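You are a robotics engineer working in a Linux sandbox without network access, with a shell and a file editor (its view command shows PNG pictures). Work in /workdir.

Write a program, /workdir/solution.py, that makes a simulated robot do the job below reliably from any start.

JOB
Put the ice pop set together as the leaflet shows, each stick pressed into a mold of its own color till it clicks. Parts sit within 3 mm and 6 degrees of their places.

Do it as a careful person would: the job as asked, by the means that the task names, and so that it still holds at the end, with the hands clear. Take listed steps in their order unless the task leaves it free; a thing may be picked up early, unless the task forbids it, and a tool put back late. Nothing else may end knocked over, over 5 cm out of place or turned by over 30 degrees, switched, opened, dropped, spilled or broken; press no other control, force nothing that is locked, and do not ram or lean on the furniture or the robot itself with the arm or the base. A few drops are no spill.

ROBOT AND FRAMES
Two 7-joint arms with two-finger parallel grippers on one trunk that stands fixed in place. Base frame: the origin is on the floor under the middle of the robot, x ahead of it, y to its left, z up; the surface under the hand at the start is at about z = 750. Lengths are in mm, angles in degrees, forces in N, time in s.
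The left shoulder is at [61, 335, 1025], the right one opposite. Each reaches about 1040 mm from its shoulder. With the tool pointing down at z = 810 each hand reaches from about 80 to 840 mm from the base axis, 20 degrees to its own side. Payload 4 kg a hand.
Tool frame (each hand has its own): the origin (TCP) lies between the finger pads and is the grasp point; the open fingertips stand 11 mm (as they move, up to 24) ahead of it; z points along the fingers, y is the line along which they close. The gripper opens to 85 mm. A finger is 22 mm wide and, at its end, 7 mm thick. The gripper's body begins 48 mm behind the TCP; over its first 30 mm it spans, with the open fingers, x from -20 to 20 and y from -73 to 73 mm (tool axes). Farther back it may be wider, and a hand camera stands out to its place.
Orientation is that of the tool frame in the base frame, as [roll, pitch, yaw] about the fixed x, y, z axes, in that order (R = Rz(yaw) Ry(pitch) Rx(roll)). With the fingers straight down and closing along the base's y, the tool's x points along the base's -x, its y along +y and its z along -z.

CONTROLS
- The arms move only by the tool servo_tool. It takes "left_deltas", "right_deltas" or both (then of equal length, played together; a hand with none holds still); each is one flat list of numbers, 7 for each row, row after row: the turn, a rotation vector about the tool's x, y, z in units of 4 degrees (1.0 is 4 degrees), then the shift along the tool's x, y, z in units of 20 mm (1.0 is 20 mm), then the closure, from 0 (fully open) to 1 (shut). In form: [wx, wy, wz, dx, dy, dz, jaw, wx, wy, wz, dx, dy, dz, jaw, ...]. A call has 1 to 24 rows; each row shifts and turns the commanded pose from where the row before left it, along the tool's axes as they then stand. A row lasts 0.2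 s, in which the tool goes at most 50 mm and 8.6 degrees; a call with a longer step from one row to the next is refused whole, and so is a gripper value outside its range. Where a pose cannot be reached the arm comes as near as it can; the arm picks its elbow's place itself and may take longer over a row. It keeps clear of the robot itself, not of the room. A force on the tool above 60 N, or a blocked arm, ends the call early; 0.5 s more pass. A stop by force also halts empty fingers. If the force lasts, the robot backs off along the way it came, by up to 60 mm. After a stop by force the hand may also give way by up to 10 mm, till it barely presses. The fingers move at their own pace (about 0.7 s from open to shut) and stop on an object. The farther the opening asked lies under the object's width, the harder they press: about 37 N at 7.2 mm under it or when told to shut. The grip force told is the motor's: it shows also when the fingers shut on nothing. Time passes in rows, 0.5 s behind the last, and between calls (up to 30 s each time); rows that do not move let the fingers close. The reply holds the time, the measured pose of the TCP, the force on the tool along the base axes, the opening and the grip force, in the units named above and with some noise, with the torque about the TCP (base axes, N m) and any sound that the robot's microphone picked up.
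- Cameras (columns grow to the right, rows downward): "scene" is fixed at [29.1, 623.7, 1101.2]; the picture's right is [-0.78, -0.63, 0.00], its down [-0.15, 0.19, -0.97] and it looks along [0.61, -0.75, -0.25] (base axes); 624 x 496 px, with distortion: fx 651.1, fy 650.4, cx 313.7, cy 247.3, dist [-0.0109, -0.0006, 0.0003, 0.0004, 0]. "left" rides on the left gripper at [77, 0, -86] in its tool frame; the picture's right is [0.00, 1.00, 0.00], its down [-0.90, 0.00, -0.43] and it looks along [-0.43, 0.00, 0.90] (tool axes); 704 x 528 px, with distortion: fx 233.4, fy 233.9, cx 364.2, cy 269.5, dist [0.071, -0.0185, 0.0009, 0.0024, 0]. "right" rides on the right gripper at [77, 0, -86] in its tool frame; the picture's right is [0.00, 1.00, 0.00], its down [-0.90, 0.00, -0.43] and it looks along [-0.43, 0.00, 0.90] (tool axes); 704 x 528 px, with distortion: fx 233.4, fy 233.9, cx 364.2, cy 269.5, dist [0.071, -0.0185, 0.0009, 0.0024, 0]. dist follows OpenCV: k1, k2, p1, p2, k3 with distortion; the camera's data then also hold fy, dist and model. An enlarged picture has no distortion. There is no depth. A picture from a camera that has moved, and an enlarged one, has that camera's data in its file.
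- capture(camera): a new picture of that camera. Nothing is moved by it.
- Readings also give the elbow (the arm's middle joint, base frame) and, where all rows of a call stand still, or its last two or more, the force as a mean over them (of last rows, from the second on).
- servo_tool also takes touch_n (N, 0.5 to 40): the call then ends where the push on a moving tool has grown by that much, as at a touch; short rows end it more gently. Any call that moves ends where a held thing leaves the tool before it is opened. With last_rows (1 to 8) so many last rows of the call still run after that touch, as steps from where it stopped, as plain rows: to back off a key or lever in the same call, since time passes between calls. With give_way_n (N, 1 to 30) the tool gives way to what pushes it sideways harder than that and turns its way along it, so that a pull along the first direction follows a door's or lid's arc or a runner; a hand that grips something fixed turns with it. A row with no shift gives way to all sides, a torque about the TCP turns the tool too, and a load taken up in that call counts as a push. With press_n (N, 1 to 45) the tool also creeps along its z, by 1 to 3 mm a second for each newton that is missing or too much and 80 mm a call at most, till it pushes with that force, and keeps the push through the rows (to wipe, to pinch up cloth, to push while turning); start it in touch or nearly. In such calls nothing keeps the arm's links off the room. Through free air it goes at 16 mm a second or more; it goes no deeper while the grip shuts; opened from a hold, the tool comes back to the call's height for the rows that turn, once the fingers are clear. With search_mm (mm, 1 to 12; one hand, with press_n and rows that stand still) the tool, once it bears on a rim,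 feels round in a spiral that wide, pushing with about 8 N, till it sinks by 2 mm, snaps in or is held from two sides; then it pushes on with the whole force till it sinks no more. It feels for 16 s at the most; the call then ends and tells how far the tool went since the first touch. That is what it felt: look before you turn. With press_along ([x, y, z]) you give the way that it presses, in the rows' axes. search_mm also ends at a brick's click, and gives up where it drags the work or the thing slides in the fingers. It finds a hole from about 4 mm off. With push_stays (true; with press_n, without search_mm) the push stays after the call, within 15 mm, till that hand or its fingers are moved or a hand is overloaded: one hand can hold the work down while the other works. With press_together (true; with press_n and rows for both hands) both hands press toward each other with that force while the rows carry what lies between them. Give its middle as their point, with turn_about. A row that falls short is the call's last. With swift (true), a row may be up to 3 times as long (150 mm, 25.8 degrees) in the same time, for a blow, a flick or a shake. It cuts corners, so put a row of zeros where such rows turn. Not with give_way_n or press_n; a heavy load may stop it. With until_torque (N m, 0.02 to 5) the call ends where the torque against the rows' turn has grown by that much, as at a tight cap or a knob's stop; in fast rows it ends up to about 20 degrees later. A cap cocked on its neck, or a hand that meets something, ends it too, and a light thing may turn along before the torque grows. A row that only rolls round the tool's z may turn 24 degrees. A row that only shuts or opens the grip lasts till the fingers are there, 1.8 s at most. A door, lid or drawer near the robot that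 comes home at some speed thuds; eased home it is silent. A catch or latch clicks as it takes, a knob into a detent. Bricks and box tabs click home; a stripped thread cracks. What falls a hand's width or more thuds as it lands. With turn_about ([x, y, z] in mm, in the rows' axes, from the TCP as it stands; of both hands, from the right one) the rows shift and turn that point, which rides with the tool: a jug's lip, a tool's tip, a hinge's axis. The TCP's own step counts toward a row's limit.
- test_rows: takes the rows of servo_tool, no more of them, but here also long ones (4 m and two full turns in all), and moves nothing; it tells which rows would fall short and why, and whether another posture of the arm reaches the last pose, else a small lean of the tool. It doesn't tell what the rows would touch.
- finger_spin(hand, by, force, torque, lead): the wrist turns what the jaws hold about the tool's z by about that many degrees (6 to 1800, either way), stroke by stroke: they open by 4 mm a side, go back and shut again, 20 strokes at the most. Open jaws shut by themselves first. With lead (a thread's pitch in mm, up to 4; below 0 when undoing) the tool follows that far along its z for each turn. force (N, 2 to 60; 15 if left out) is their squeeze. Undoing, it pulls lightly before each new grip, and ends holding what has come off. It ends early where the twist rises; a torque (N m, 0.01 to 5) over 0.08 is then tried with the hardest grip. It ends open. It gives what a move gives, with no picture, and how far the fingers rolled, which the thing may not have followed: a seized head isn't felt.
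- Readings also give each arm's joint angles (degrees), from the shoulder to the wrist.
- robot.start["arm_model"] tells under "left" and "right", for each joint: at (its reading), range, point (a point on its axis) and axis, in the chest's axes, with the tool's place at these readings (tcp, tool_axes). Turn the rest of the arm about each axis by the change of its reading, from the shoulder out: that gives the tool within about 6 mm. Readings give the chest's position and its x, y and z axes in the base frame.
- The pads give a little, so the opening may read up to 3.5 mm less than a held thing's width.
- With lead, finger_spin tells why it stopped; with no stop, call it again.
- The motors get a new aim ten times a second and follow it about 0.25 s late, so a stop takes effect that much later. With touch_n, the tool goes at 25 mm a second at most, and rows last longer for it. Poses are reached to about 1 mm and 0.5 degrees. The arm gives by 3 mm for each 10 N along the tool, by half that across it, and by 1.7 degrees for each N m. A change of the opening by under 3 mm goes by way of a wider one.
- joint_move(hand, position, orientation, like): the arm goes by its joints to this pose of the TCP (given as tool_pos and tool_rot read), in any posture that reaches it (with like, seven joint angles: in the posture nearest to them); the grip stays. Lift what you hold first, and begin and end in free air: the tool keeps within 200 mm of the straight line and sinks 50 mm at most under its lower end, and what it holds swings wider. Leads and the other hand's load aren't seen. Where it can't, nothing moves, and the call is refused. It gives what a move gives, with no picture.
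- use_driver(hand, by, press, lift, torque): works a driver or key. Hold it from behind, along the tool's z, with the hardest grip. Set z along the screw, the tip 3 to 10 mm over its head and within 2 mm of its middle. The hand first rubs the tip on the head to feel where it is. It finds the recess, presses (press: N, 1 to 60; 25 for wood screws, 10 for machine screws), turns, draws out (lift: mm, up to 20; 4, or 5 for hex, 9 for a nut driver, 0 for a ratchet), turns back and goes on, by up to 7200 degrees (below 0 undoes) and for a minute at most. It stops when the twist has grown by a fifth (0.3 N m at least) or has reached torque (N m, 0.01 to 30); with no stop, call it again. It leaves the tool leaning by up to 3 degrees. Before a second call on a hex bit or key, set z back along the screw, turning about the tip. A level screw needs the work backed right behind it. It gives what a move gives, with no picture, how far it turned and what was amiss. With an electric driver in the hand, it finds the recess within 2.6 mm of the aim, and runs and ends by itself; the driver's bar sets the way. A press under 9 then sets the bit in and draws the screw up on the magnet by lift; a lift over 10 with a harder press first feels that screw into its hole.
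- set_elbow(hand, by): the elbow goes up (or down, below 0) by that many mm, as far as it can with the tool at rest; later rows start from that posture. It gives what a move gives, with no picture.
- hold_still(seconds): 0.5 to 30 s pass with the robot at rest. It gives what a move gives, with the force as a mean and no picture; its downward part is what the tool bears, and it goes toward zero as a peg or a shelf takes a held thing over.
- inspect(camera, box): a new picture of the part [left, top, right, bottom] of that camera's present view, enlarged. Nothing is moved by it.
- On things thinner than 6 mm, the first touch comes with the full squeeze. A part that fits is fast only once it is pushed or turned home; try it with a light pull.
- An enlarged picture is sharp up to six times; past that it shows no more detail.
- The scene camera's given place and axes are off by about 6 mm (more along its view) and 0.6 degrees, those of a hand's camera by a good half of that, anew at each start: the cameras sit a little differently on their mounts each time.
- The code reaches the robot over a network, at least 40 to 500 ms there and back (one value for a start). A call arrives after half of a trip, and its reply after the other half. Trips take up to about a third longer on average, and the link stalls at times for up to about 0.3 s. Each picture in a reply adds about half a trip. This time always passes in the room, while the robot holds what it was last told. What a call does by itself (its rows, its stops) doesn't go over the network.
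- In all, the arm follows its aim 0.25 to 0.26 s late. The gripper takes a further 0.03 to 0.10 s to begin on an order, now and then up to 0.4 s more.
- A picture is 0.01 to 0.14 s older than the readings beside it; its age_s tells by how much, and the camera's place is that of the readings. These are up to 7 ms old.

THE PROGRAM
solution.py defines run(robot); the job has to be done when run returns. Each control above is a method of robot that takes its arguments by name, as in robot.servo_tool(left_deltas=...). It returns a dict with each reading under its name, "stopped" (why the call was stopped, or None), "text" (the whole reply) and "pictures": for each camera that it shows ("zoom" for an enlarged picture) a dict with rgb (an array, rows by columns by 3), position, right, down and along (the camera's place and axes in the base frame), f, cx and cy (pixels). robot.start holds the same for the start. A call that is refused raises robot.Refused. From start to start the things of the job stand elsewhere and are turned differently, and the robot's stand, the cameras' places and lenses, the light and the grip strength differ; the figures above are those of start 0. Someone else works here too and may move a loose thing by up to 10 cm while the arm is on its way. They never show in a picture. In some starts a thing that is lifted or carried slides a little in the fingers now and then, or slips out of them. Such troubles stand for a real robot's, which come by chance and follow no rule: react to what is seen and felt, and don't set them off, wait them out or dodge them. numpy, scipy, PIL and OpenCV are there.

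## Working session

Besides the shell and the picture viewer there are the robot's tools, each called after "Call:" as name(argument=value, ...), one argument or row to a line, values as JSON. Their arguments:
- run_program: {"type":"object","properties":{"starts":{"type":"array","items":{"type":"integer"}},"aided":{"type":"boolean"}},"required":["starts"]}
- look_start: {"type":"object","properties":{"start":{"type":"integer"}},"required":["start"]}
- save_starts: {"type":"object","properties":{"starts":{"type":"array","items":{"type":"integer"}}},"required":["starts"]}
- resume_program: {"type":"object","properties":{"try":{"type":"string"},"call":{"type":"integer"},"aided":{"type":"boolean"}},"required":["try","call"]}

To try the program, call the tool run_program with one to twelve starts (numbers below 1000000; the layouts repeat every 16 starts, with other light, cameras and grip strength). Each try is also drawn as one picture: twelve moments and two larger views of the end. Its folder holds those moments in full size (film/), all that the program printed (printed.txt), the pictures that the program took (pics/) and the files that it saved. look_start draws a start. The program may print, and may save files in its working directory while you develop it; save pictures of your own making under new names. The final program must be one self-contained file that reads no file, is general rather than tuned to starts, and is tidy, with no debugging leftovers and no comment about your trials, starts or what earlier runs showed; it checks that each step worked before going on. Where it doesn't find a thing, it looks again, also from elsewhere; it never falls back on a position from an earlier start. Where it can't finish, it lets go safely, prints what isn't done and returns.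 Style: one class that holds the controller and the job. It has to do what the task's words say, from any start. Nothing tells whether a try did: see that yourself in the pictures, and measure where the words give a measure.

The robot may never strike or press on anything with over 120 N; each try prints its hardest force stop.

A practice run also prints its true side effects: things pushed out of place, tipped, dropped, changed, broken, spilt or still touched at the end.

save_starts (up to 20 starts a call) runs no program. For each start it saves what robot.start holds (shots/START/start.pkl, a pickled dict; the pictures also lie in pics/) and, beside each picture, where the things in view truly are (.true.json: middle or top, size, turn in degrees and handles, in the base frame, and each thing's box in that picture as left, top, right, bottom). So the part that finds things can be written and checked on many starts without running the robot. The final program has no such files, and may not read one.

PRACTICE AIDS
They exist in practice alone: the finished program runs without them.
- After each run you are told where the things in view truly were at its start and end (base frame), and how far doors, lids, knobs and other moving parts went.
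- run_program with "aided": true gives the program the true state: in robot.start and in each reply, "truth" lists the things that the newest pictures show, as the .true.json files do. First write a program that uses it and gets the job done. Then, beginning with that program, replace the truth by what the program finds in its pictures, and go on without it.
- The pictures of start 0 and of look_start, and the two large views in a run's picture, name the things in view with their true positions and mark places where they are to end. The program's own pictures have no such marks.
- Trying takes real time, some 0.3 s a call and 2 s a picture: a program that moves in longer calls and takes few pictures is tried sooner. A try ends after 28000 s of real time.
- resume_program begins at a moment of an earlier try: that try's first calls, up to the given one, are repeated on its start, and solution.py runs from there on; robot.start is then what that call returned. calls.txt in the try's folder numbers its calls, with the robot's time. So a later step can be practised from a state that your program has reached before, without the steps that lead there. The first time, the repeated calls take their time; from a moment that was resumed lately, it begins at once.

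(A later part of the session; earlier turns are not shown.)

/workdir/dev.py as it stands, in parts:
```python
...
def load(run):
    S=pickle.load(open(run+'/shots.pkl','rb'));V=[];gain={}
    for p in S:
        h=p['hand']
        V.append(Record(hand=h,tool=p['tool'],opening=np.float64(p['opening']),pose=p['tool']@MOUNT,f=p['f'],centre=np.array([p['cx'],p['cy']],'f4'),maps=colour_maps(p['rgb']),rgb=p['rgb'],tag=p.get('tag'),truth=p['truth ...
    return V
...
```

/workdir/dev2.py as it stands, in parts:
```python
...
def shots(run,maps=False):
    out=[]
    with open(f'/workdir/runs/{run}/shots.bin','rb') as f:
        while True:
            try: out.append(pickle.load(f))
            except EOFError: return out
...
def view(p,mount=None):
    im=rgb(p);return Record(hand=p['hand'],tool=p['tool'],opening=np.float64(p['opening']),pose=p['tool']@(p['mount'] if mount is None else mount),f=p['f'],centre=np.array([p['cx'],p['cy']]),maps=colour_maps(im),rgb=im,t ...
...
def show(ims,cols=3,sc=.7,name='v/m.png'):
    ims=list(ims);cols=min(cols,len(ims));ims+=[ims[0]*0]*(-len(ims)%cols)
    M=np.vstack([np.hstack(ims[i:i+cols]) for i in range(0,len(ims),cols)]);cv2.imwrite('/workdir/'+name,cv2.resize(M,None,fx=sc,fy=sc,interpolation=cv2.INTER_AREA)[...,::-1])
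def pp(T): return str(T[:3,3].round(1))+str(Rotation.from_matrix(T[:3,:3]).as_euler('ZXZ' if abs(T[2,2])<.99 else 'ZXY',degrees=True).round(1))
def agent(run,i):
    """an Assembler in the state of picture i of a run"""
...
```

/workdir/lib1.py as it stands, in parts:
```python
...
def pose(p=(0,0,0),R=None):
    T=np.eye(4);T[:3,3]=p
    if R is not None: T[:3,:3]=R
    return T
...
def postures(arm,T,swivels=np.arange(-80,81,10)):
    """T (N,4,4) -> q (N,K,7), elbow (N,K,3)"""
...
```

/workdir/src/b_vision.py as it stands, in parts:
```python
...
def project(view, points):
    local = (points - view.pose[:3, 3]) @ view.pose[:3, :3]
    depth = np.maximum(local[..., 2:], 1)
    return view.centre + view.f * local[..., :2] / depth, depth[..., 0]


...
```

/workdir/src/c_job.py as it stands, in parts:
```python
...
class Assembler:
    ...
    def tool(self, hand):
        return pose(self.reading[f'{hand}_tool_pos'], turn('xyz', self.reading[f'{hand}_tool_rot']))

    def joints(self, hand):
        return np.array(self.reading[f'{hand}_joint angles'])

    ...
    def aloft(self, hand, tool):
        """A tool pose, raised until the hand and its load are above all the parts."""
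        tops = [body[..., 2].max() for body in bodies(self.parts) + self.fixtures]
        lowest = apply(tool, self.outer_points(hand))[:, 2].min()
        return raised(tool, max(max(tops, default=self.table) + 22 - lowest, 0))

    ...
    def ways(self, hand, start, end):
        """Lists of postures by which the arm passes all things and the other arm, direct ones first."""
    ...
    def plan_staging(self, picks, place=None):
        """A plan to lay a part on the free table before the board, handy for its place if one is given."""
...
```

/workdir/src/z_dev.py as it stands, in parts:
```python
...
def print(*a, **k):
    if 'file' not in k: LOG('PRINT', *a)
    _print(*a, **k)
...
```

```bash
cd /workdir && grep -v ' travel ' runs/010_start3/log.txt | grep -v '^[0-9]* #[0-9]* \(red\|green\|yellow\|blue\) \[' | cut -c1-220 | head -190
```

```text
46 #10 calibrated 0.96 [587.8  29.9 774.7] [748.   30.7 775.8] [array([ 75.7,  -3.9, -91.5]), array([ 72.9,  -2.8, -81.6])]
52 #11 leaflet 72 128 195.34 ['red', 'green', 'yellow', 'red', 'green', 'yellow']
99 #23 check white foot True 0.9 err [ 0.  -0.1 -0. ] tilt 0/0
99 #23 check white plate False 0.9 err [ 0.6  0.6 -0.5] tilt 0/0
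99 #23 found red mold 0.86 err [0.2 1.2 1.4] tilt 0/0
99 #23 found red stick 0.91 err [-1.1  0.2  1.1] tilt 105/104
99 #23 found red stick 0.93 err [-0.2 -1.2  0.5] tilt 104/104
99 #23 found red mold 0.97 err [0.2 1.2 1.4] tilt 0/0
99 #23 found yellow mold 0.91 err [-0.  -0.7  1.3] tilt 0/0
99 #23 found yellow stick 0.93 err [-1.  -1.1  0.9] tilt 104/104
99 #23 found yellow stick 0.92 err [-1.2 -0.   1.8] tilt 121/121
99 #23 found yellow mold 0.98 err [-0.1  0.2  1.6] tilt 1/0
99 #23 found green mold 0.92 err [-0.2 -0.6  1.1] tilt 0/0
99 #23 found green mold 0.95 err [-0.1 -0.1  2.1] tilt 0/0
99 #23 found green stick 0.84 err [-0.3  0.3  1.2] tilt 103/104
99 #23 found green stick 0.95 err [-0.3  0.3  1.2] tilt 104/104
99 #23 found blue leg 0.81 err [-0.6  0.8  0.6] tilt 1/0
99 #23 found blue leg 0.94 err [ 0.4  1.  -0.1] tilt 0/0
99 #23 survey []
99 #23 PLAN blue leg [ 742.4 -144.2  804.6] right 8 22 0.3 [-0.3  0.  -1. ] [588.6 -78.  810.3] True 98.8
129 #24 before grasp 0.69 [-0.  -0.   0.9 -2.1  0.5 -0. ] err [1.5 0.3 0.6] tilt 1/0
132 #24 down 0.6 [ 0.1  0.1  0.1  0.   0.1 -0.6]
133 #24 width 8.0 8
139 #25 in hand 0.95 [-0.3 -0.3  0.4 -1.4  0.  -0.4] err [0.1 0.  0.6] tilt 0/1
139 #25 base 0.95 [ 0.  -0.  -0.1 -0.2 -0.7 -0. ] err [-0.6  0.2 -0. ] tilt 0/0
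143 #25 press 0.3 [0.  0.3 0.3] [-2.5, -0.6, 5.1] False
146 #26 placed 0.92 [   0.     0.  -179.7    0.2   -0.2    0. ] err [-0.   0.1  0.3] tilt 0/0
146 #26 PLAN blue leg [743.4 206.  803.9] left 8 22 0.6 [-0.3  0.  -1. ] [587.1 138.3 809.7] True 146.5
158 #27 before grasp 0.65 [ 0.  -0.   1.6 -2.5  0.5  0. ] err [ 2.8  0.5 -0.1] tilt 0/0
161 #27 down -0.9 [ 0.1  0.  -0.3 -0.7  0.5  0.7]
162 #27 width 8.1 8
168 #28 in hand 0.95 [ 0.   0.  -0.1 -3.2 -0.  -0.7] err [-0.7  0.2  0.5] tilt 0/0
168 #28 base 0.95 [-0.  -0.  -0.   0.7  0.5  0. ] err [-0.1 -0.5 -0. ] tilt 0/0
172 #28 press 0.7 [-0.2  0.   0.7] [-1.2, 2.2, 7.4] False
176 #29 placed 0.92 [   0.    -0.  -179.9   -0.1    0.2    0. ] err [-0.4 -0.2 -0.3] tilt 0/0
176 #29 PLAN white plate [748.6  30.6 775.5] left 10 24 0.6 [ 0.5  0.  -0.9] [588.   29.7 852. ] True 176.2
183 #30 before grasp 0.99 [-0.  -0.1  0.   0.  -1.2  0.1] err [-0.6  0.6 -0.4] tilt 0/0
186 #30 down -0.8 [-0.1 -0.  -0.3 -0.9 -0.1  1.4]
187 #30 width 9.8 10
194 #31 in hand 0.82 [ 0.3  0.  -0.2 -0.3  0.1 -0.7] err [0.4 0.2 0.5] tilt 1/1
198 #31 press -0.0 [-0.2  0.5 -0. ] [0.0, 0.6, 4.8] False
201 #32 placed 0.83 [-0.  -0.  -0.1 -0.6 -0.3 -0. ] err [-0.2  0.3 -0. ] tilt 0/0
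201 #32 PLAN red mold [701.2 289.2 806.4] left 30.6 44.6 1.0 [ 0.  0. -1.] [619.6  94.2 816.7] True 201.3
223 #33 before grasp 0.96 [ 0.   0.   4.5  0.   0.9 -0. ] err [0.4 0.4 1.4] tilt 0/0
226 #33 down -0.5 [ 0.  -0.2 -0.2 -0.1 -1.2  0.5]
227 #33 width 30.4 30.6
236 #34 in hand 0.93 [-0.1  1.1  0.  -0.4 -0.1 -0. ] err [0.2 0.9 1. ] tilt 1/0
236 #34 base 0.89 [ 0.   0.   0.   0.8  0.8 -0. ] err [ 0.5 -0.5 -0. ] tilt 0/0
242 #34 press 1.8 [ 0.5 -1.1  1.8] [-0.7, -0.4, 4.7] False
246 #35 placed 0.94 [-0.   0.   0.1  0.7  0.1  0. ] err [-0.5 -0.3 -0.3] tilt 0/0
246 #35 PLAN green mold [495.9 351.9 807.1] left 30.6 44.6 1.0 [ 0.  0. -1.] [556.4  93.3 816.8] True 246.0
270 #36 before grasp 0.96 [-0.  -0.  -0.2 -0.3  0.3 -0. ] err [-0.4 -0.4  2.1] tilt 0/0
273 #36 down 0.3 [ 0.  -0.3  0.3  0.3 -0.1 -0.3]
274 #36 width 30.3 30.6
289 #37 in hand 0.9 [-0.3  0.6  0.   0.1 -0.1  0.5] err [0.4 0.1 2.4] tilt 1/0
289 #37 base 0.85 [ 0.   0.   0.1 -0.4 -0.   0. ] err [ 0.5 -0.1 -0. ] tilt 0/0
296 #37 press 2.0 [ 0.2 -1.2  2. ] [-0.8, 0.3, 1.0] False
299 #38 placed 0.94 [-0.   0.   0.1  0.7  0.5  0. ] err [-0.2 -0.1 -0.2] tilt 0/0
299 #38 PLAN yellow mold [512.9 443.2 806.6] left 30.6 44.6 1.1 [ 0.  0. -1.] [556.6 -34.3 817.2] True 298.8
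314 #39 before grasp 0.96 [ 0.   0.  -1.1 -0.4  0.1  0. ] err [0.3 0.1 1.6] tilt 1/0
316 #39 down 1.3 [ 0.1  0.2 -0.  -0.6  0.7 -1.3]
318 #39 width 30.4 30.6
328 #40 in hand 0.93 [ 0.2  1.2 -0.  -1.4  0.2 -0.2] err [ 0.2 -0.1  1.6] tilt 1/1
328 #40 base 0.87 [-0.   0.   0.2 -0.6 -0.5 -0. ] err [ 0.   0.5 -0.1] tilt 0/0
335 #40 press 0.7 [ 0.4 -0.6  0.7] [-1.0, 0.2, 4.1] False
338 #41 placed 0.94 [-0.   0.   0.1  0.6  0.6  0. ] err [-0.1 -0.4  0.2] tilt 0/0
338 #41 PLAN green mold [461.8  55.4 794.1] left 30.6 44.6 1.3 [-0.3  0.  -1. ] [620.3 -33.4 817. ] True 338.2
353 #42 before grasp 0.94 [ 0.   0.   0.8  0.6  0.7 -0. ] err [0.2 0.3 1.1] tilt 0/0
356 #42 down -1.0 [ 0.1 -0.2 -0.2 -0.2 -0.9  1. ]
357 #42 width 30.4 30.6
366 #43 in hand 0.84 [-0.1 -0.2  0.   0.1  0.   0.1] err [0.2 0.2 0.8] tilt 0/1
366 #43 base 0.88 [ 0.   0.  -0.2  0.3 -0.3 -0. ] err [-0.2  0.1 -0.1] tilt 0/0
373 #43 press 1.0 [ 0.8 -0.7  1. ] [0.1, 0.1, 1.0] False
376 #44 placed 0.94 [  -0.    -0.  -180.     0.6    0.2   -0. ] err [-0.   0.5  0. ] tilt 0/0
376 #44 PLAN red mold [712.2 370.2 806.4] left 30.6 44.6 3.2 [ 0.  0. -1.] [555.7  30.  840. ] True 375.6
390 #45 before grasp 0.96 [ 0.  -0.  -5.  -0.3 -0.6 -0. ] err [-0.4  0.9  1.4] tilt 0/0
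393 #45 down -0.2 [ 0.  -0.2 -0.2 -1.   0.2  0.2]
394 #45 width 30.2 30.6
400 #46 in hand 0.93 [ 0.4  0.8 -0.  -0.7  0.3 -0. ] err [-0.1  0.4  1.9] tilt 1/1
400 #46 base 0.86 [0.  0.  0.1 0.  0.6 0. ] err [ 0.4  0.1 -0.1] tilt 0/0
405 #46 press 1.7 [0.2 0.3 1.7] [-1.0, 0.4, -0.1] False
407 #47 placed 0.91 [-0.  -0.   0.1 -0.2  0.3 -0. ] err [-0.4  0.1 -0. ] tilt 0/0
407 #47 PLAN yellow mold [468.  170.3 794.3] left 50.8 64.8 3.3 [ 0.  0. -1.] [620.3  30.1 832.9] True 407.1
413 #48 before grasp 0.96 [-0.   0.  -1.8 -0.5  0.8 -0. ] err [0.4 0.2 1.3] tilt 0/0
416 #48 down -0.3 [-0.2 -0.  -0.   0.2 -0.2  0.3]
418 #48 width 50.7 50.8
425 #49 in hand 0.94 [-0.3  0.5 -0.  -0.4 -0.1 -0.4] err [ 0.3 -0.3  1.8] tilt 1/1
425 #49 base 0.97 [ 0.  -0.   0.   0.1 -0.1  0. ] err [ 0.3  0.  -0. ] tilt 0/0
430 #49 press 0.3 [ 0.2 -0.5  0.3] [-0.1, -0.5, 0.0] False
432 #50 placed 0.93 [ 0.  -0.   0.  -0.2 -0.1  0. ] err [ 0.1  0.2 -0.1] tilt 0/0
432 #50 PLAN red stick [ 422.8 -203.2  767.5] right 22.0 29.0 3.6 [ 0.   1.  -0.3] [620.6  92.8 857.7] True 432.2
445 #51 before grasp 0.96 [ 0.  -0.4 -0.1 -0.4 -0.5  1.8] err [0.2 0.7 0.5] tilt 104/104
449 #51 down 0.4 [ 0.   0.  -0.3  1.1  0.3  0.1]
450 #51 width 22.0 22.0
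464 #52 in hand 0.92 [-0.1 -1.  -0.1  1.8  0.1  1.2] err [0.4 0.3 1. ] tilt 1/0
464 #52 base 0.93 [ 0.   0.  -0.   0.3  0.3  0. ] err [-0.2 -0.6 -0.3] tilt 0/0
467 #52 early touch [ -0.   -0.2   0.2 -21.9  -0.2  -6.1] [-0.4, -0.4, 0.9]
470 #53 in hand 0.66 [-0.1 -0.2  0.1 -0.2  0.   0.6] err [1.  0.6 0.7] tilt 0/1
470 #53 base 0.07 [ 0. -0. -0.  0.  0. -0.] err [-0.2 -0.6 -0.3] tilt 0/0
474 #53 early touch [ -0.   -0.    0.  -21.3   0.7  -7. ] [0.5, 0.6, 1.4]
477 #54 in hand 0.65 [-0.1  0.2  0.1 -0.3  0.   0.4] err [1.6 0.6 1.1] tilt 1/1
477 #54 base 0.09 [ 0.  0. -0. -0. -0. -0.] err [-0.2 -0.6 -0.3] tilt 0/0
480 #54 early touch [ -0.1  -0.2   0.3 -21.4  -0.3  -6.6] [-0.4, -1.0, 1.5]
483 #55 in hand 0.66 [-0.1 -0.2  0.   0.   0.   0.2] err [ 1.4 -0.1  0.7] tilt 0/1
483 #55 base 0.07 [ 0. -0. -0. -0.  0.  0.] err [-0.2 -0.6 -0.3] tilt 0/0
487 #55 early touch [ -0.    0.    0.  -21.3   0.3  -6.5] [-0.2, 1.6, 0.6]
489 #55 PRINT the red stick does not go in; looking again
492 #55 PRINT the right arm has no free way
566 #67 check white foot True 0.96 err [-0.8  0.  -0.1] tilt 0/0
566 #67 check white plate True 0.97 err [-0.3 -0.4 -0.3] tilt 0/0
566 #67 check red mold True 0.6 err [-0.  -0.3 -0.1] tilt 0/0
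566 #67 check red stick False 0.92 err [-0.4  0.3  0.9] tilt 104/104
566 #67 check red mold True 0.95 err [-1.2 -0.2 -0.1] tilt 0/0
566 #67 check yellow mold True 0.92 err [-0.3  0.1  0.8] tilt 0/0
566 #67 check yellow stick False 0.87 err [-0.7 -1.1  1.2] tilt 104/104
566 #67 check yellow stick False 0.89 err [-0.6 -0.2  1.7] tilt 121/121
566 #67 check yellow mold True 0.93 err [-1.3 -0.4  1. ] tilt 0/0
566 #67 check green mold True 0.89 err [-0.6 -0.   0.1] tilt 0/0
566 #67 check green mold True 0.95 err [-0.5 -0.1  0.5] tilt 1/0
566 #67 check green stick False 0.9 err [-0.1  0.2  1.2] tilt 104/104
566 #67 check green stick False 0.92 err [ 0.4 -0.1  1.1] tilt 104/104
566 #67 check blue leg True 0.87 err [-1.2  0.2 -0.7] tilt 0/0
566 #67 check blue leg True 0.94 err [ 0.   0.2 -1.2] tilt 0/0
566 #67 found red stick 0.87 err [ 0.1 -0.3  0.8] tilt 1/0
566 #67 survey []
566 #67 PLAN red stick [618.1  92.7 879.8] left 11.0 25.0 0.3 [-0.3  0.  -1. ] [617.9  92.9 857.9] True 565.6
584 #68 before grasp 0.94 [-0.   0.   1.1 -0.3  0.  -0. ] err [ 0.1 -0.6  0.8] tilt 1/0
587 #68 down -0.1 [0.3 0.  0.  0.3 0.1 0.2]
588 #68 width 11.8 11.0
594 #69 in hand 0.84 [ 0.   0.2 -0.1 -0.7 -0.1 -0.3] err [0.2 0.  0.7] tilt 1/0
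594 #69 base 0.27 [-0.  -0.   0.  -0.1  0.   0. ] err [-0.  -0.2 -0.1] tilt 0/0
597 #69 early touch [  0.1  -0.   -0.2   5.8  -0.9 -21.1] [0.0, 0.3, 0.9]
600 #70 in hand 0.81 [ 0.  -0.   0.   0.   0.  -0.1] err [-0.4  0.3  0.8] tilt 0/1
600 #70 base 0.17 [ 0.  0.  0. -0. -0.  0.] err [-0.  -0.3 -0.1] tilt 0/0
604 #70 early touch [ -0.   -0.    0.2   5.9  -1.  -21.1] [0.0, 0.7, 1.4]
606 #71 in hand 0.84 [ 0.   0.1  0.  -0.1  0.  -0.1] err [ 0.4 -0.   0.9] tilt 0/1
606 #71 base 0.23 [ 0.  -0.  -0.  -0.  -0.1  0. ] err [-0.1 -0.3 -0.1] tilt 0/0
610 #71 early touch [  0.3  -0.   -0.2   5.7  -0.3 -21.1] [0.8, 0.0, 0.5]
613 #72 in hand 0.84 [ 0.   0.1  0.  -0.   0.  -0.1] err [-0.   0.4  1.2] tilt 0/1
613 #72 base 0.14 [ 0.  0.  0. -0.  0. -0.] err [-0.  -0.3 -0.1] tilt 0/0
616 #72 early touch [  0.1  -0.1   0.3   6.3  -0.3 -21.2] [0.8, 0.2, 0.4]
618 #72 PRINT the red stick does not go in; looking again
621 #72 PRINT the left arm has no free way
677 #84 check white foot True 0.95 err [-0.5 -0.   0.2] tilt 1/0
677 #84 check white plate True 0.96 err [ 0.  -0.5 -0.2] tilt 0/0
677 #84 check red mold True 0.61 err [ 0.2 -0.2  0.5] tilt 1/0
677 #84 check red stick False 0.91 err [-1.   0.2  1.3] tilt 104/104
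677 #84 check red mold True 0.9 err [-1.1 -0.3  0.2] tilt 1/0
677 #84 check yellow mold True 0.9 err [ 0.  -0.4  0.6] tilt 0/0
677 #84 check yellow stick False 0.96 err [-1.  -1.   1.6] tilt 104/104
677 #84 check yellow stick False 0.93 err [-0.8 -0.   1.3] tilt 121/121
677 #84 check yellow mold True 0.91 err [-0.6 -0.3  0.4] tilt 1/0
677 #84 check green mold True 0.88 err [ 0.6 -0.2  0.2] tilt 0/0
677 #84 check green mold True 0.97 err [-0.6 -0.4  0.7] tilt 0/0
677 #84 check green stick False 0.91 err [-0.4  0.3  1.3] tilt 104/104
677 #84 check green stick False 0.96 err [0.  0.3 1.4] tilt 104/104
677 #84 check blue leg True 0.9 err [-1.3  0.2 -0.4] tilt 1/0
677 #84 check blue leg True 0.92 err [ 0.7 -0.5 -0.4] tilt 1/0
677 #84 found red stick 0.81 err [ 0.3 -0.1 -0.1] tilt 1/1
677 #84 survey []
677 #84 PLAN red stick [619.3  91.9 878.9] right 11.0 25.0 0.3 [ 0.3  0.  -1. ] [619.1  93.2 858.5] True 677.0
696 #85 before grasp 0.81 [-0.   0.  -0.6 -0.2  0.8  0. ] err [-0.5 -0.3 -0.1] tilt 1/1
700 #85 down -0.7 [-0.2 -0.  -0.   1.2  0.4  0.5]
701 #85 width 11.9 11.0
706 #86 in hand 0.76 [ 0.1 -8.9  0.   5.3  0.1 -3.3] err [-0.   0.8  3.3] tilt 8/1
706 #86 base 0.17 [ 0.  -0.   0.  -0.  -0.2  0. ] err [ 0.  -0.1  0.5] tilt 1/0
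713 #86 press 4.4 [1.8 0.9 4.4] [1.2, -0.8, 12.0] False
713 #86   > servo_tool ['the right tool went since the first touch: [-0.3, 0.3, -0.2]', 'heard: snap', 'stopped in row 3 (right hand): it sank and bears again, or is held from two sides; the commanded pose is now the mea
714 #86 search 4.1 [1.1 1.3 4.1] [-0.1, -1.5, 0.0] True
717 #87 placed 0.78 [ -0.    0.  180.   -0.2   1.3  -0. ] err [-0.6 -0.7  0.5] tilt 1/1
717 #87 PLAN yellow stick [ 467.  -235.   768.6] right 22.0 36.0 4.4 [-0.  -1.  -0.3] [618.9  29.9 858.6] True 717.4
730 #88 before grasp 0.95 [-0.   0.3 -0.1  0.9 -0.1 -0.3] err [-0.1 -0.7  1.6] tilt 104/104
734 #88 down 0.9 [-0.   0.1  0.2  0.2  0.4 -0.9]
735 #88 width 22.1 22.0
748 #89 in hand 0.52 [ 0.2 -2.6 -0.4  1.3  0.  -1. ] err [-1.3  1.4  0.7] tilt 3/3
748 #89 base 0.87 [-0.  -0.  -0.1 -0.6  0.   0. ] err [ 0.  -0.8  0.6] tilt 0/0
752 #89   > servo_tool ['heard: snap']
754 #89 press 0.0 [1.6 1.5 0. ] [-0.3, -0.9, 9.3] True
759 #90 placed 0.81 [ -0.   -0.  180.   -0.3  -0.2  -0. ] err [-0.3 -0.2 -0.4] tilt 0/2
759 #90 PLAN green stick [ 548.  -353.7  780.4] left 22.0 29.0 5.9 [-0.  -0.7 -0.7] [619.8 -35.2 858.2] True 759.4
775 #91 before grasp 0.89 [ 0.   0.2 -0.1  0.2  0.3  1.1] err [-0.9  0.9  1.4] tilt 104/104
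780 #91 down -0.0 [-0.   0.1 -0.2 -0.1 -0.6 -0.2]
780 #91 width 21.8 22.0
784 #91 REFUSED joint_move it found no way there; nothing moved
784 #91 REFUSED joint_move it found no way there; nothing moved
793 #92 in hand 0.87 [-0.  -0.9  0.1 -0.3 -0.   1.9] err [-0.1 -0.1  0.6] tilt 1/0
793 #92 base 0.91 [ 0.  -0.  -0.1 -0.5 -0.6 -0. ] err [-0.  -0.8  0.2] tilt 0/0
797 #92 early touch [ -0.   -0.1   0.1 -14.6  -0.7 -16.1] [-0.4, 0.4, 0.5]
800 #93 in hand 0.57 [ 0.1  1.1 -0.1 -1.5  0.2  1.6] err [ 1.3 -0.  -0.3] tilt 1/0
800 #93 base 0.08 [ 0. -0. -0.  0.  0.  0.] err [-0.  -0.8  0.2] tilt 0/0
```

```bash
cd /workdir && python3 dev2.py 010_start7 23 24 27 29 30 32 && grep -v ' travel ' runs/010_start3/log.txt | grep -v '^[0-9]* #[0-9]* \(red\|green\|yellow\|blue\) \[' | grep -v ' check ' | cut -c1-200 | tail -n +165 | head -60
```

```text
817 #95 early touch [  0.   -0.3  -0.1 -14.2   0.1 -14.9] [0.0, -0.2, 0.2]
819 #95 PRINT the green stick does not go in; looking again
837 #96 in hand 0.65 [ 0.1 -0.  -0.1  0.5  0.2  0.3] err [-0.4  1.6 -0.9] tilt 104/104
888 #108 found green mold 0.93 err [-0.1 -0.7  0.9] tilt 86/86
888 #108 found green stick 0.88 err [-0.7 -0.8  0.8] tilt 87/87
888 #108 survey []
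888 #108 PLAN green mold [350.9 297.3 763.9] right 50.8 64.8 7.0 [ 0.   1.  -0.3] [619.2 -33.1 840. ] True 888.2
906 #109 before grasp 0.94 [-0.  -0.2  0.  -0.1 -0.  -0.4] err [-0.1 -0.3  0.9] tilt 86/86
909 #109 down 0.6 [ 0.1  0.1  0.1  1.  -0.2 -0.4]
911 #109 width 50.8 50.8
922 #110 in hand 0.94 [ 0.  -0.1 -0.1  0.8  0.1  1.3] err [ 1.2 -0.   0.1] tilt 1/0
922 #110 base 0.89 [-0.  -0.  -0.1  0.4 -0.2 -0. ] err [-0.3 -0.6 -0.1] tilt 0/0
927 #110 press -0.6 [ 0.3 -0.  -0.6] [-1.0, 0.5, -0.2] False
931 #111 placed 0.5 [ 0.  0.  0. -0.  0. -0.] err [-1.2 -1.6  0. ] tilt 0/0
931 #111 PLAN green stick [357.3 235.2 766.8] right 22.0 36.0 1.4 [-0.  -1.  -0.3] [618.7 -33.6 858. ] True 931.3
939 #112 before grasp 0.03 [-0.  0.  0.  0.  0.  0.] err [-0.7 -0.8  0.8] tilt 87/87
939 #112 PRINT the green stick is no longer where it was; looking again
989 #124 found green stick 0.89 err [-0.4  0.3  0.4] tilt 2/2
989 #124 survey []
989 #124 PLAN green stick [619.6 -33.7 880.4] left 22.0 36.0 0.5 [-0.  -0.3 -1. ] [619.9 -31.7 857.5] True 988.9
1009 #125 before grasp 0.95 [ 0.   0.   1.5 -0.8  0.4 -0. ] err [-0.7 -0.6  0.4] tilt 2/2
1012 #125 down -0.1 [-0.4 -0.1 -0.   0.6 -0.2 -0. ]
1013 #125 width 21.8 22.0
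1019 #126 in hand 0.59 [-0.   0.1 -0.1 -0.2  0.2  1. ] err [ 0.5 -0.3  0.3] tilt 1/1
1019 #126 base 0.08 [-0.  0.  0.  0. -0.  0.] err [-0.1 -0.2 -0.5] tilt 1/0
1022 #126 early touch [  0.1  -0.1   0.1  -5.6  -0.5 -21.2] [-0.7, -0.9, 0.5]
1025 #127 in hand 0.64 [  0.  -18.8  -0.   10.7   0.   -0.8] err [2.1 0.2 1.3] tilt 19/1
1025 #127 base 0.07 [-0. -0. -0.  0. -0.  0.] err [-0.1 -0.2 -0.5] tilt 1/0
1030 #127 early touch [  0.3  -0.4   0.1   1.2  -0.6 -23.8] [0.1, 0.4, 1.7]
1033 #128 in hand 0.89 [ 0.  -4.2 -0.1 -0.8 -0.   2.2] err [ 1.7  0.  -1.4] tilt 4/5
1033 #128 base 0.12 [-0.  -0.  -0.  -0.1  0.   0. ] err [-0.1 -0.1 -0.5] tilt 1/0
1033 #128 REFUSED joint_move it found no way there; nothing moved
1033 #128 PRINT the left arm cannot go there: it found no way there; nothing moved; looking again
1036 #128   > servo_tool ['left hand out of reach, approached as far as the arm can: row 1 (row 1: joint 4 at its end (1 is at the shoulder); short by 20.0 mm and 0.0 degrees)']
1037 #128 PRINT the left hand could not rise
1090 #140 found green stick 0.79 err [-0.3  0.   0.7] tilt 3/1
1090 #140 survey []
1090 #140 PLAN green stick [618.7 -31.  879.7] right 11.0 25.0 0.3 [-0.3  0.  -1. ] [617.9 -32.1 857.8] True 1090.5
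1108 #141 before grasp 0.94 [ 0.1 -0.1  1.7  0.6  0.9  0. ] err [ 0.5 -0.6  0.7] tilt 3/1
1111 #141 down -0.1 [-0.  -0.  -0.1  1.6 -0.1  0.5]
1112 #141 width 12.1 11.0
1117 #142 in hand 0.83 [ 0.   0.3  0.2 -0.2  0.2 -0.4] err [ 0.1 -1.2  0.5] tilt 0/1
1117 #142 base 0.2 [-0. -0. -0. -0.  0.  0.] err [ 0.1 -0.4 -0.2] tilt 1/0
1121 #142 early touch [ -0.2  -0.1  -0.    5.8   0.1 -20.8] [0.0, 0.0, 1.6]
1124 #143 in hand 0.87 [ 0.   0.2  0.  -0.   0.  -0.3] err [ 0.1 -0.2  1.1] tilt 0/1
1124 #143 base 0.23 [ 0.   0.   0.   0.1 -0.2 -0. ] err [-0.1 -0.5 -0.2] tilt 1/0
1127 #143 early touch [ -0.    0.4   0.1   4.8   0.6 -21.1] [-1.5, 0.2, 0.9]
1130 #144 in hand 0.87 [ 0.   0.3  0.  -0.2  0.  -0.4] err [ 0.6 -0.4  1.5] tilt 0/0
1130 #144 base 0.22 [ 0.   0.   0.   0.1 -0.3 -0. ] err [-0.2 -0.6 -0.2] tilt 1/0
1134 #144 early touch [ -0.1  -0.2  -0.3   6.5   0.4 -21.3] [0.0, -0.7, 0.3]
1137 #145 in hand 0.87 [-0.  -0.4 -0.   0.7 -0.   0.5] err [0.8 0.1 0.3] tilt 1/0
1137 #145 base 0.11 [-0. -0.  0.  0.  0.  0.] err [ 0.1 -0.4 -0.2] tilt 1/0
1140 #145 early touch [  0.    0.    0.2   5.1   1.1 -21.2] [0.8, -0.4, 0.5]
1142 #145 PRINT the green stick does not go in; looking again
1159 #145   > joint_move ['heard: snap']
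1163 #146 in hand 0.86 [ 0.   0.6 -0.  -1.6 -0.  -0.6] err [-0.3  0.9 -0.3] tilt 1/2
1210 #158 found green mold 0.81 err [-0.6 -3.7 11.2] tilt 2/0
1210 #158 found green stick 0.89 err [ 0.3 -0.4  1.2] tilt 1/0
1210 #158 survey []
1233 #158 PRINT Not done: yellow mold, green mold, green stick, green stick, red stick, yellow stick
```

View /workdir/v/m.png

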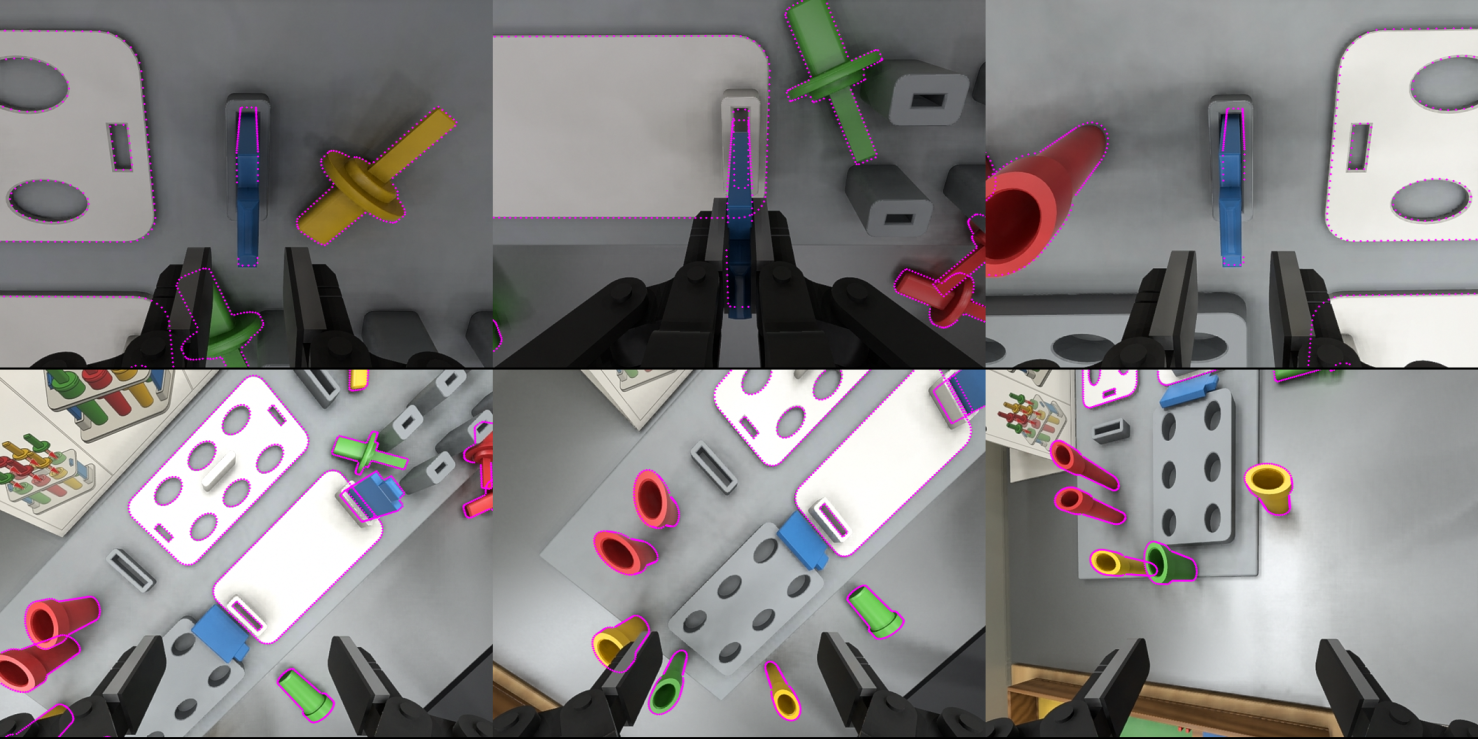

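```bash
cd /workdir && grep '#158' runs/010_start3/log.txt | cut -c1-150 | head -20; cat > t5.py <<'EOF'
from dev2 import *
r=pickle.load(open('shots/3/start.pkl','rb'));print(r['left_tool_rot'],r['left_tool_pos'],{k:v for k,v in r['pictures']['left'].items() if k!='rgb'})
a=agent('010_start3',54);hand='right'
th=[t for t in a.parts if t.kind=='stick' and t.pose[2,3]>850][0]
a.reading['right_gripper_width']=22
g=inv(th.pose)@a.tool(hand);print(pp(a.tool(hand)),a.joints(hand))
pick=Record(thing=th,hand=hand,grasp=g,width=22,opening=30,fitting=True,cost=1)
a.held=pick
for k in range(3):
    t=time.time();p=a.plan_staging([pick]);print(pp(p.target),p.cost,time.time()-t)
    goal=a.aloft(hand,p.target@p.grasp);print(pp(goal))
    an,st=postures(a.arms[hand],goal[None]);c=np.maximum(st,np.minimum(postures(a.arms[hand],(p.target@p.grasp)[None])[1],50))+abs(an-a.joints(hand)).max(-1)/50
    end=an[0,c[0].argmin()];print(end,c.min(),len(list(a.ways(hand,a.joints(hand),end))))
EOF
python3 t5.py
```

```text
1210 #158 check white foot True 0.86 err [-0.6  0.3  0.7] tilt 0/0
1210 #158 check white plate True 0.99 err [-0.1 -0.2  0.1] tilt 0/0
1210 #158 check red mold True 0.81 err [-0.1  0.   2.5] tilt 1/0
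1210 #158 check red stick False 0.92 err [0.  0.9 1.2] tilt 103/104
1210 #158 check red mold True 0.95 err [-0.7  0.4  0.9] tilt 1/0
1210 #158 check yellow mold True 0.6 err [-1.3  1.   1. ] tilt 1/0
1210 #158 check yellow stick True 0.92 err [-0.   1.   0.7] tilt 1/1
1210 #158 check yellow stick False 0.95 err [0.4 0.1 0.7] tilt 120/121
1210 #158 check yellow mold True 0.97 err [-0.5 -0.2  0.9] tilt 0/0
1210 #158 check green mold True 0.91 err [-0.5  0.6  0.8] tilt 0/0
1210 #158 check green stick False 0.95 err [0.7 0.7 0.8] tilt 104/104
1210 #158 check blue leg True 0.91 err [-0.4  0.7 -0.1] tilt 1/0
1210 #158 check blue leg True 0.93 err [ 1.7 -0.2 -0.1] tilt 1/0
1210 #158 check red stick True 0.9 err [ 0.3 -0.1 -0. ] tilt 2/1
1210 #158 check green mold True 0.02 at [618.1 -32.4 816.8]
1210 #158 check green stick False 0.28 at [ 361.5 -270.7  801.6]
1210 #158 green [ 367.  -270.   765.7] 3 [('m', 1.81), ('s', 3.36)] 0.75
1210 #158 green [ 364.  -276.   825.7] 3 [('m', 1.54), ('s', 2.2)] 0.75
1210 #158 green [ 367.  -270.   861.7] 2 [('m', 1.17), ('s', 1.26)] 0.81
1210 #158 found green mold 0.81 err [-0.6 -3.7 11.2] tilt 2/0
[180.0, 0.0, 180.0] [484.9, 245.5, 1045.2] {'position': array([ 408.1,  245.8, 1131.9]), 'right': array([-0.,  1., -0.]), 'down': array([0.9, 0. , 0.4]), 'along': array([ 0.4,  0. , -0.9]), 'f': 233.4, 'cx': 364.2, 'cy': 269.5, 'fy': 233.9, 'dist': array([ 0.1, -0. ,  0. ,  0. ,  0. ]), 'model': 'radial', 'age_s': 0.091}
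[599.9  91.8 958.8][ 89.8 106.1 -90.5] [  52.    49.1  -12.7   97.9  -70.   -68.1 -143. ]
[362.6 128.9 767.3][  61.  104. -180.] 1.1315487644375626 1.0672211647033691
[ 396.   110.2 1024.3][-118.4  150.    90.4]
[ 26.8  44.6 -26.4  54.7 -10.8  91.6 104.1] 5.238116820538316 28
[ 363.4 -171.1  768.1][  47.1  104.  -180. ] 1.0749670677631142 0.8002710342407227
[ 391.3 -197.3 1024.3][-132.3  150.    90.4]
[-11.8  23.1 -22.3  91.1 -14.8  86.5 130.5] 5.560104629340737 37
[ 363.4 -171.1  768.1][  43.4  104.  -180. ] 1.0795739358855816 0.835918664932251
[ 389.5 -199.  1024.3][-136.   150.    90.4]
[-13.9  22.  -23.3  92.8 -15.8  84.9 128.4] 5.526045765542989 38
```

```bash
cd /workdir && cat > t5.py <<'EOF'
from dev2 import *
S=shots('010_start7');a=agent('010_start7',30);ims=[]
for i,c,R in ((29,(693,205,780),60),(30,(693,205,780),60),(32,(693,205,780),60),(29,(538,183,780),80),(32,(538,300,780),130),(36,(538,-240,780),130)):
    v=view(S[i]);u,z=project(v,np.array([c],float));N=528;k=N/2/(R*v.f/z[0]);A=np.array([[k,0,N/2-k*u[0,0]],[0,k,N/2-k*u[0,1]]])
    im=cv2.warpAffine(v.rgb,A,(N,N),flags=cv2.INTER_CUBIC)
    for b in a.fixtures:
        for ring in b: cv2.polylines(im,[((project(v,ring)[0]@A[:,:2].T+A[:,2])*16).astype('i4')],True,(255,0,255),1,cv2.LINE_AA,4)
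    ims.append(im)
show(ims,3,.9)
EOF
python3 t5.py
```

```text
(no output)
```

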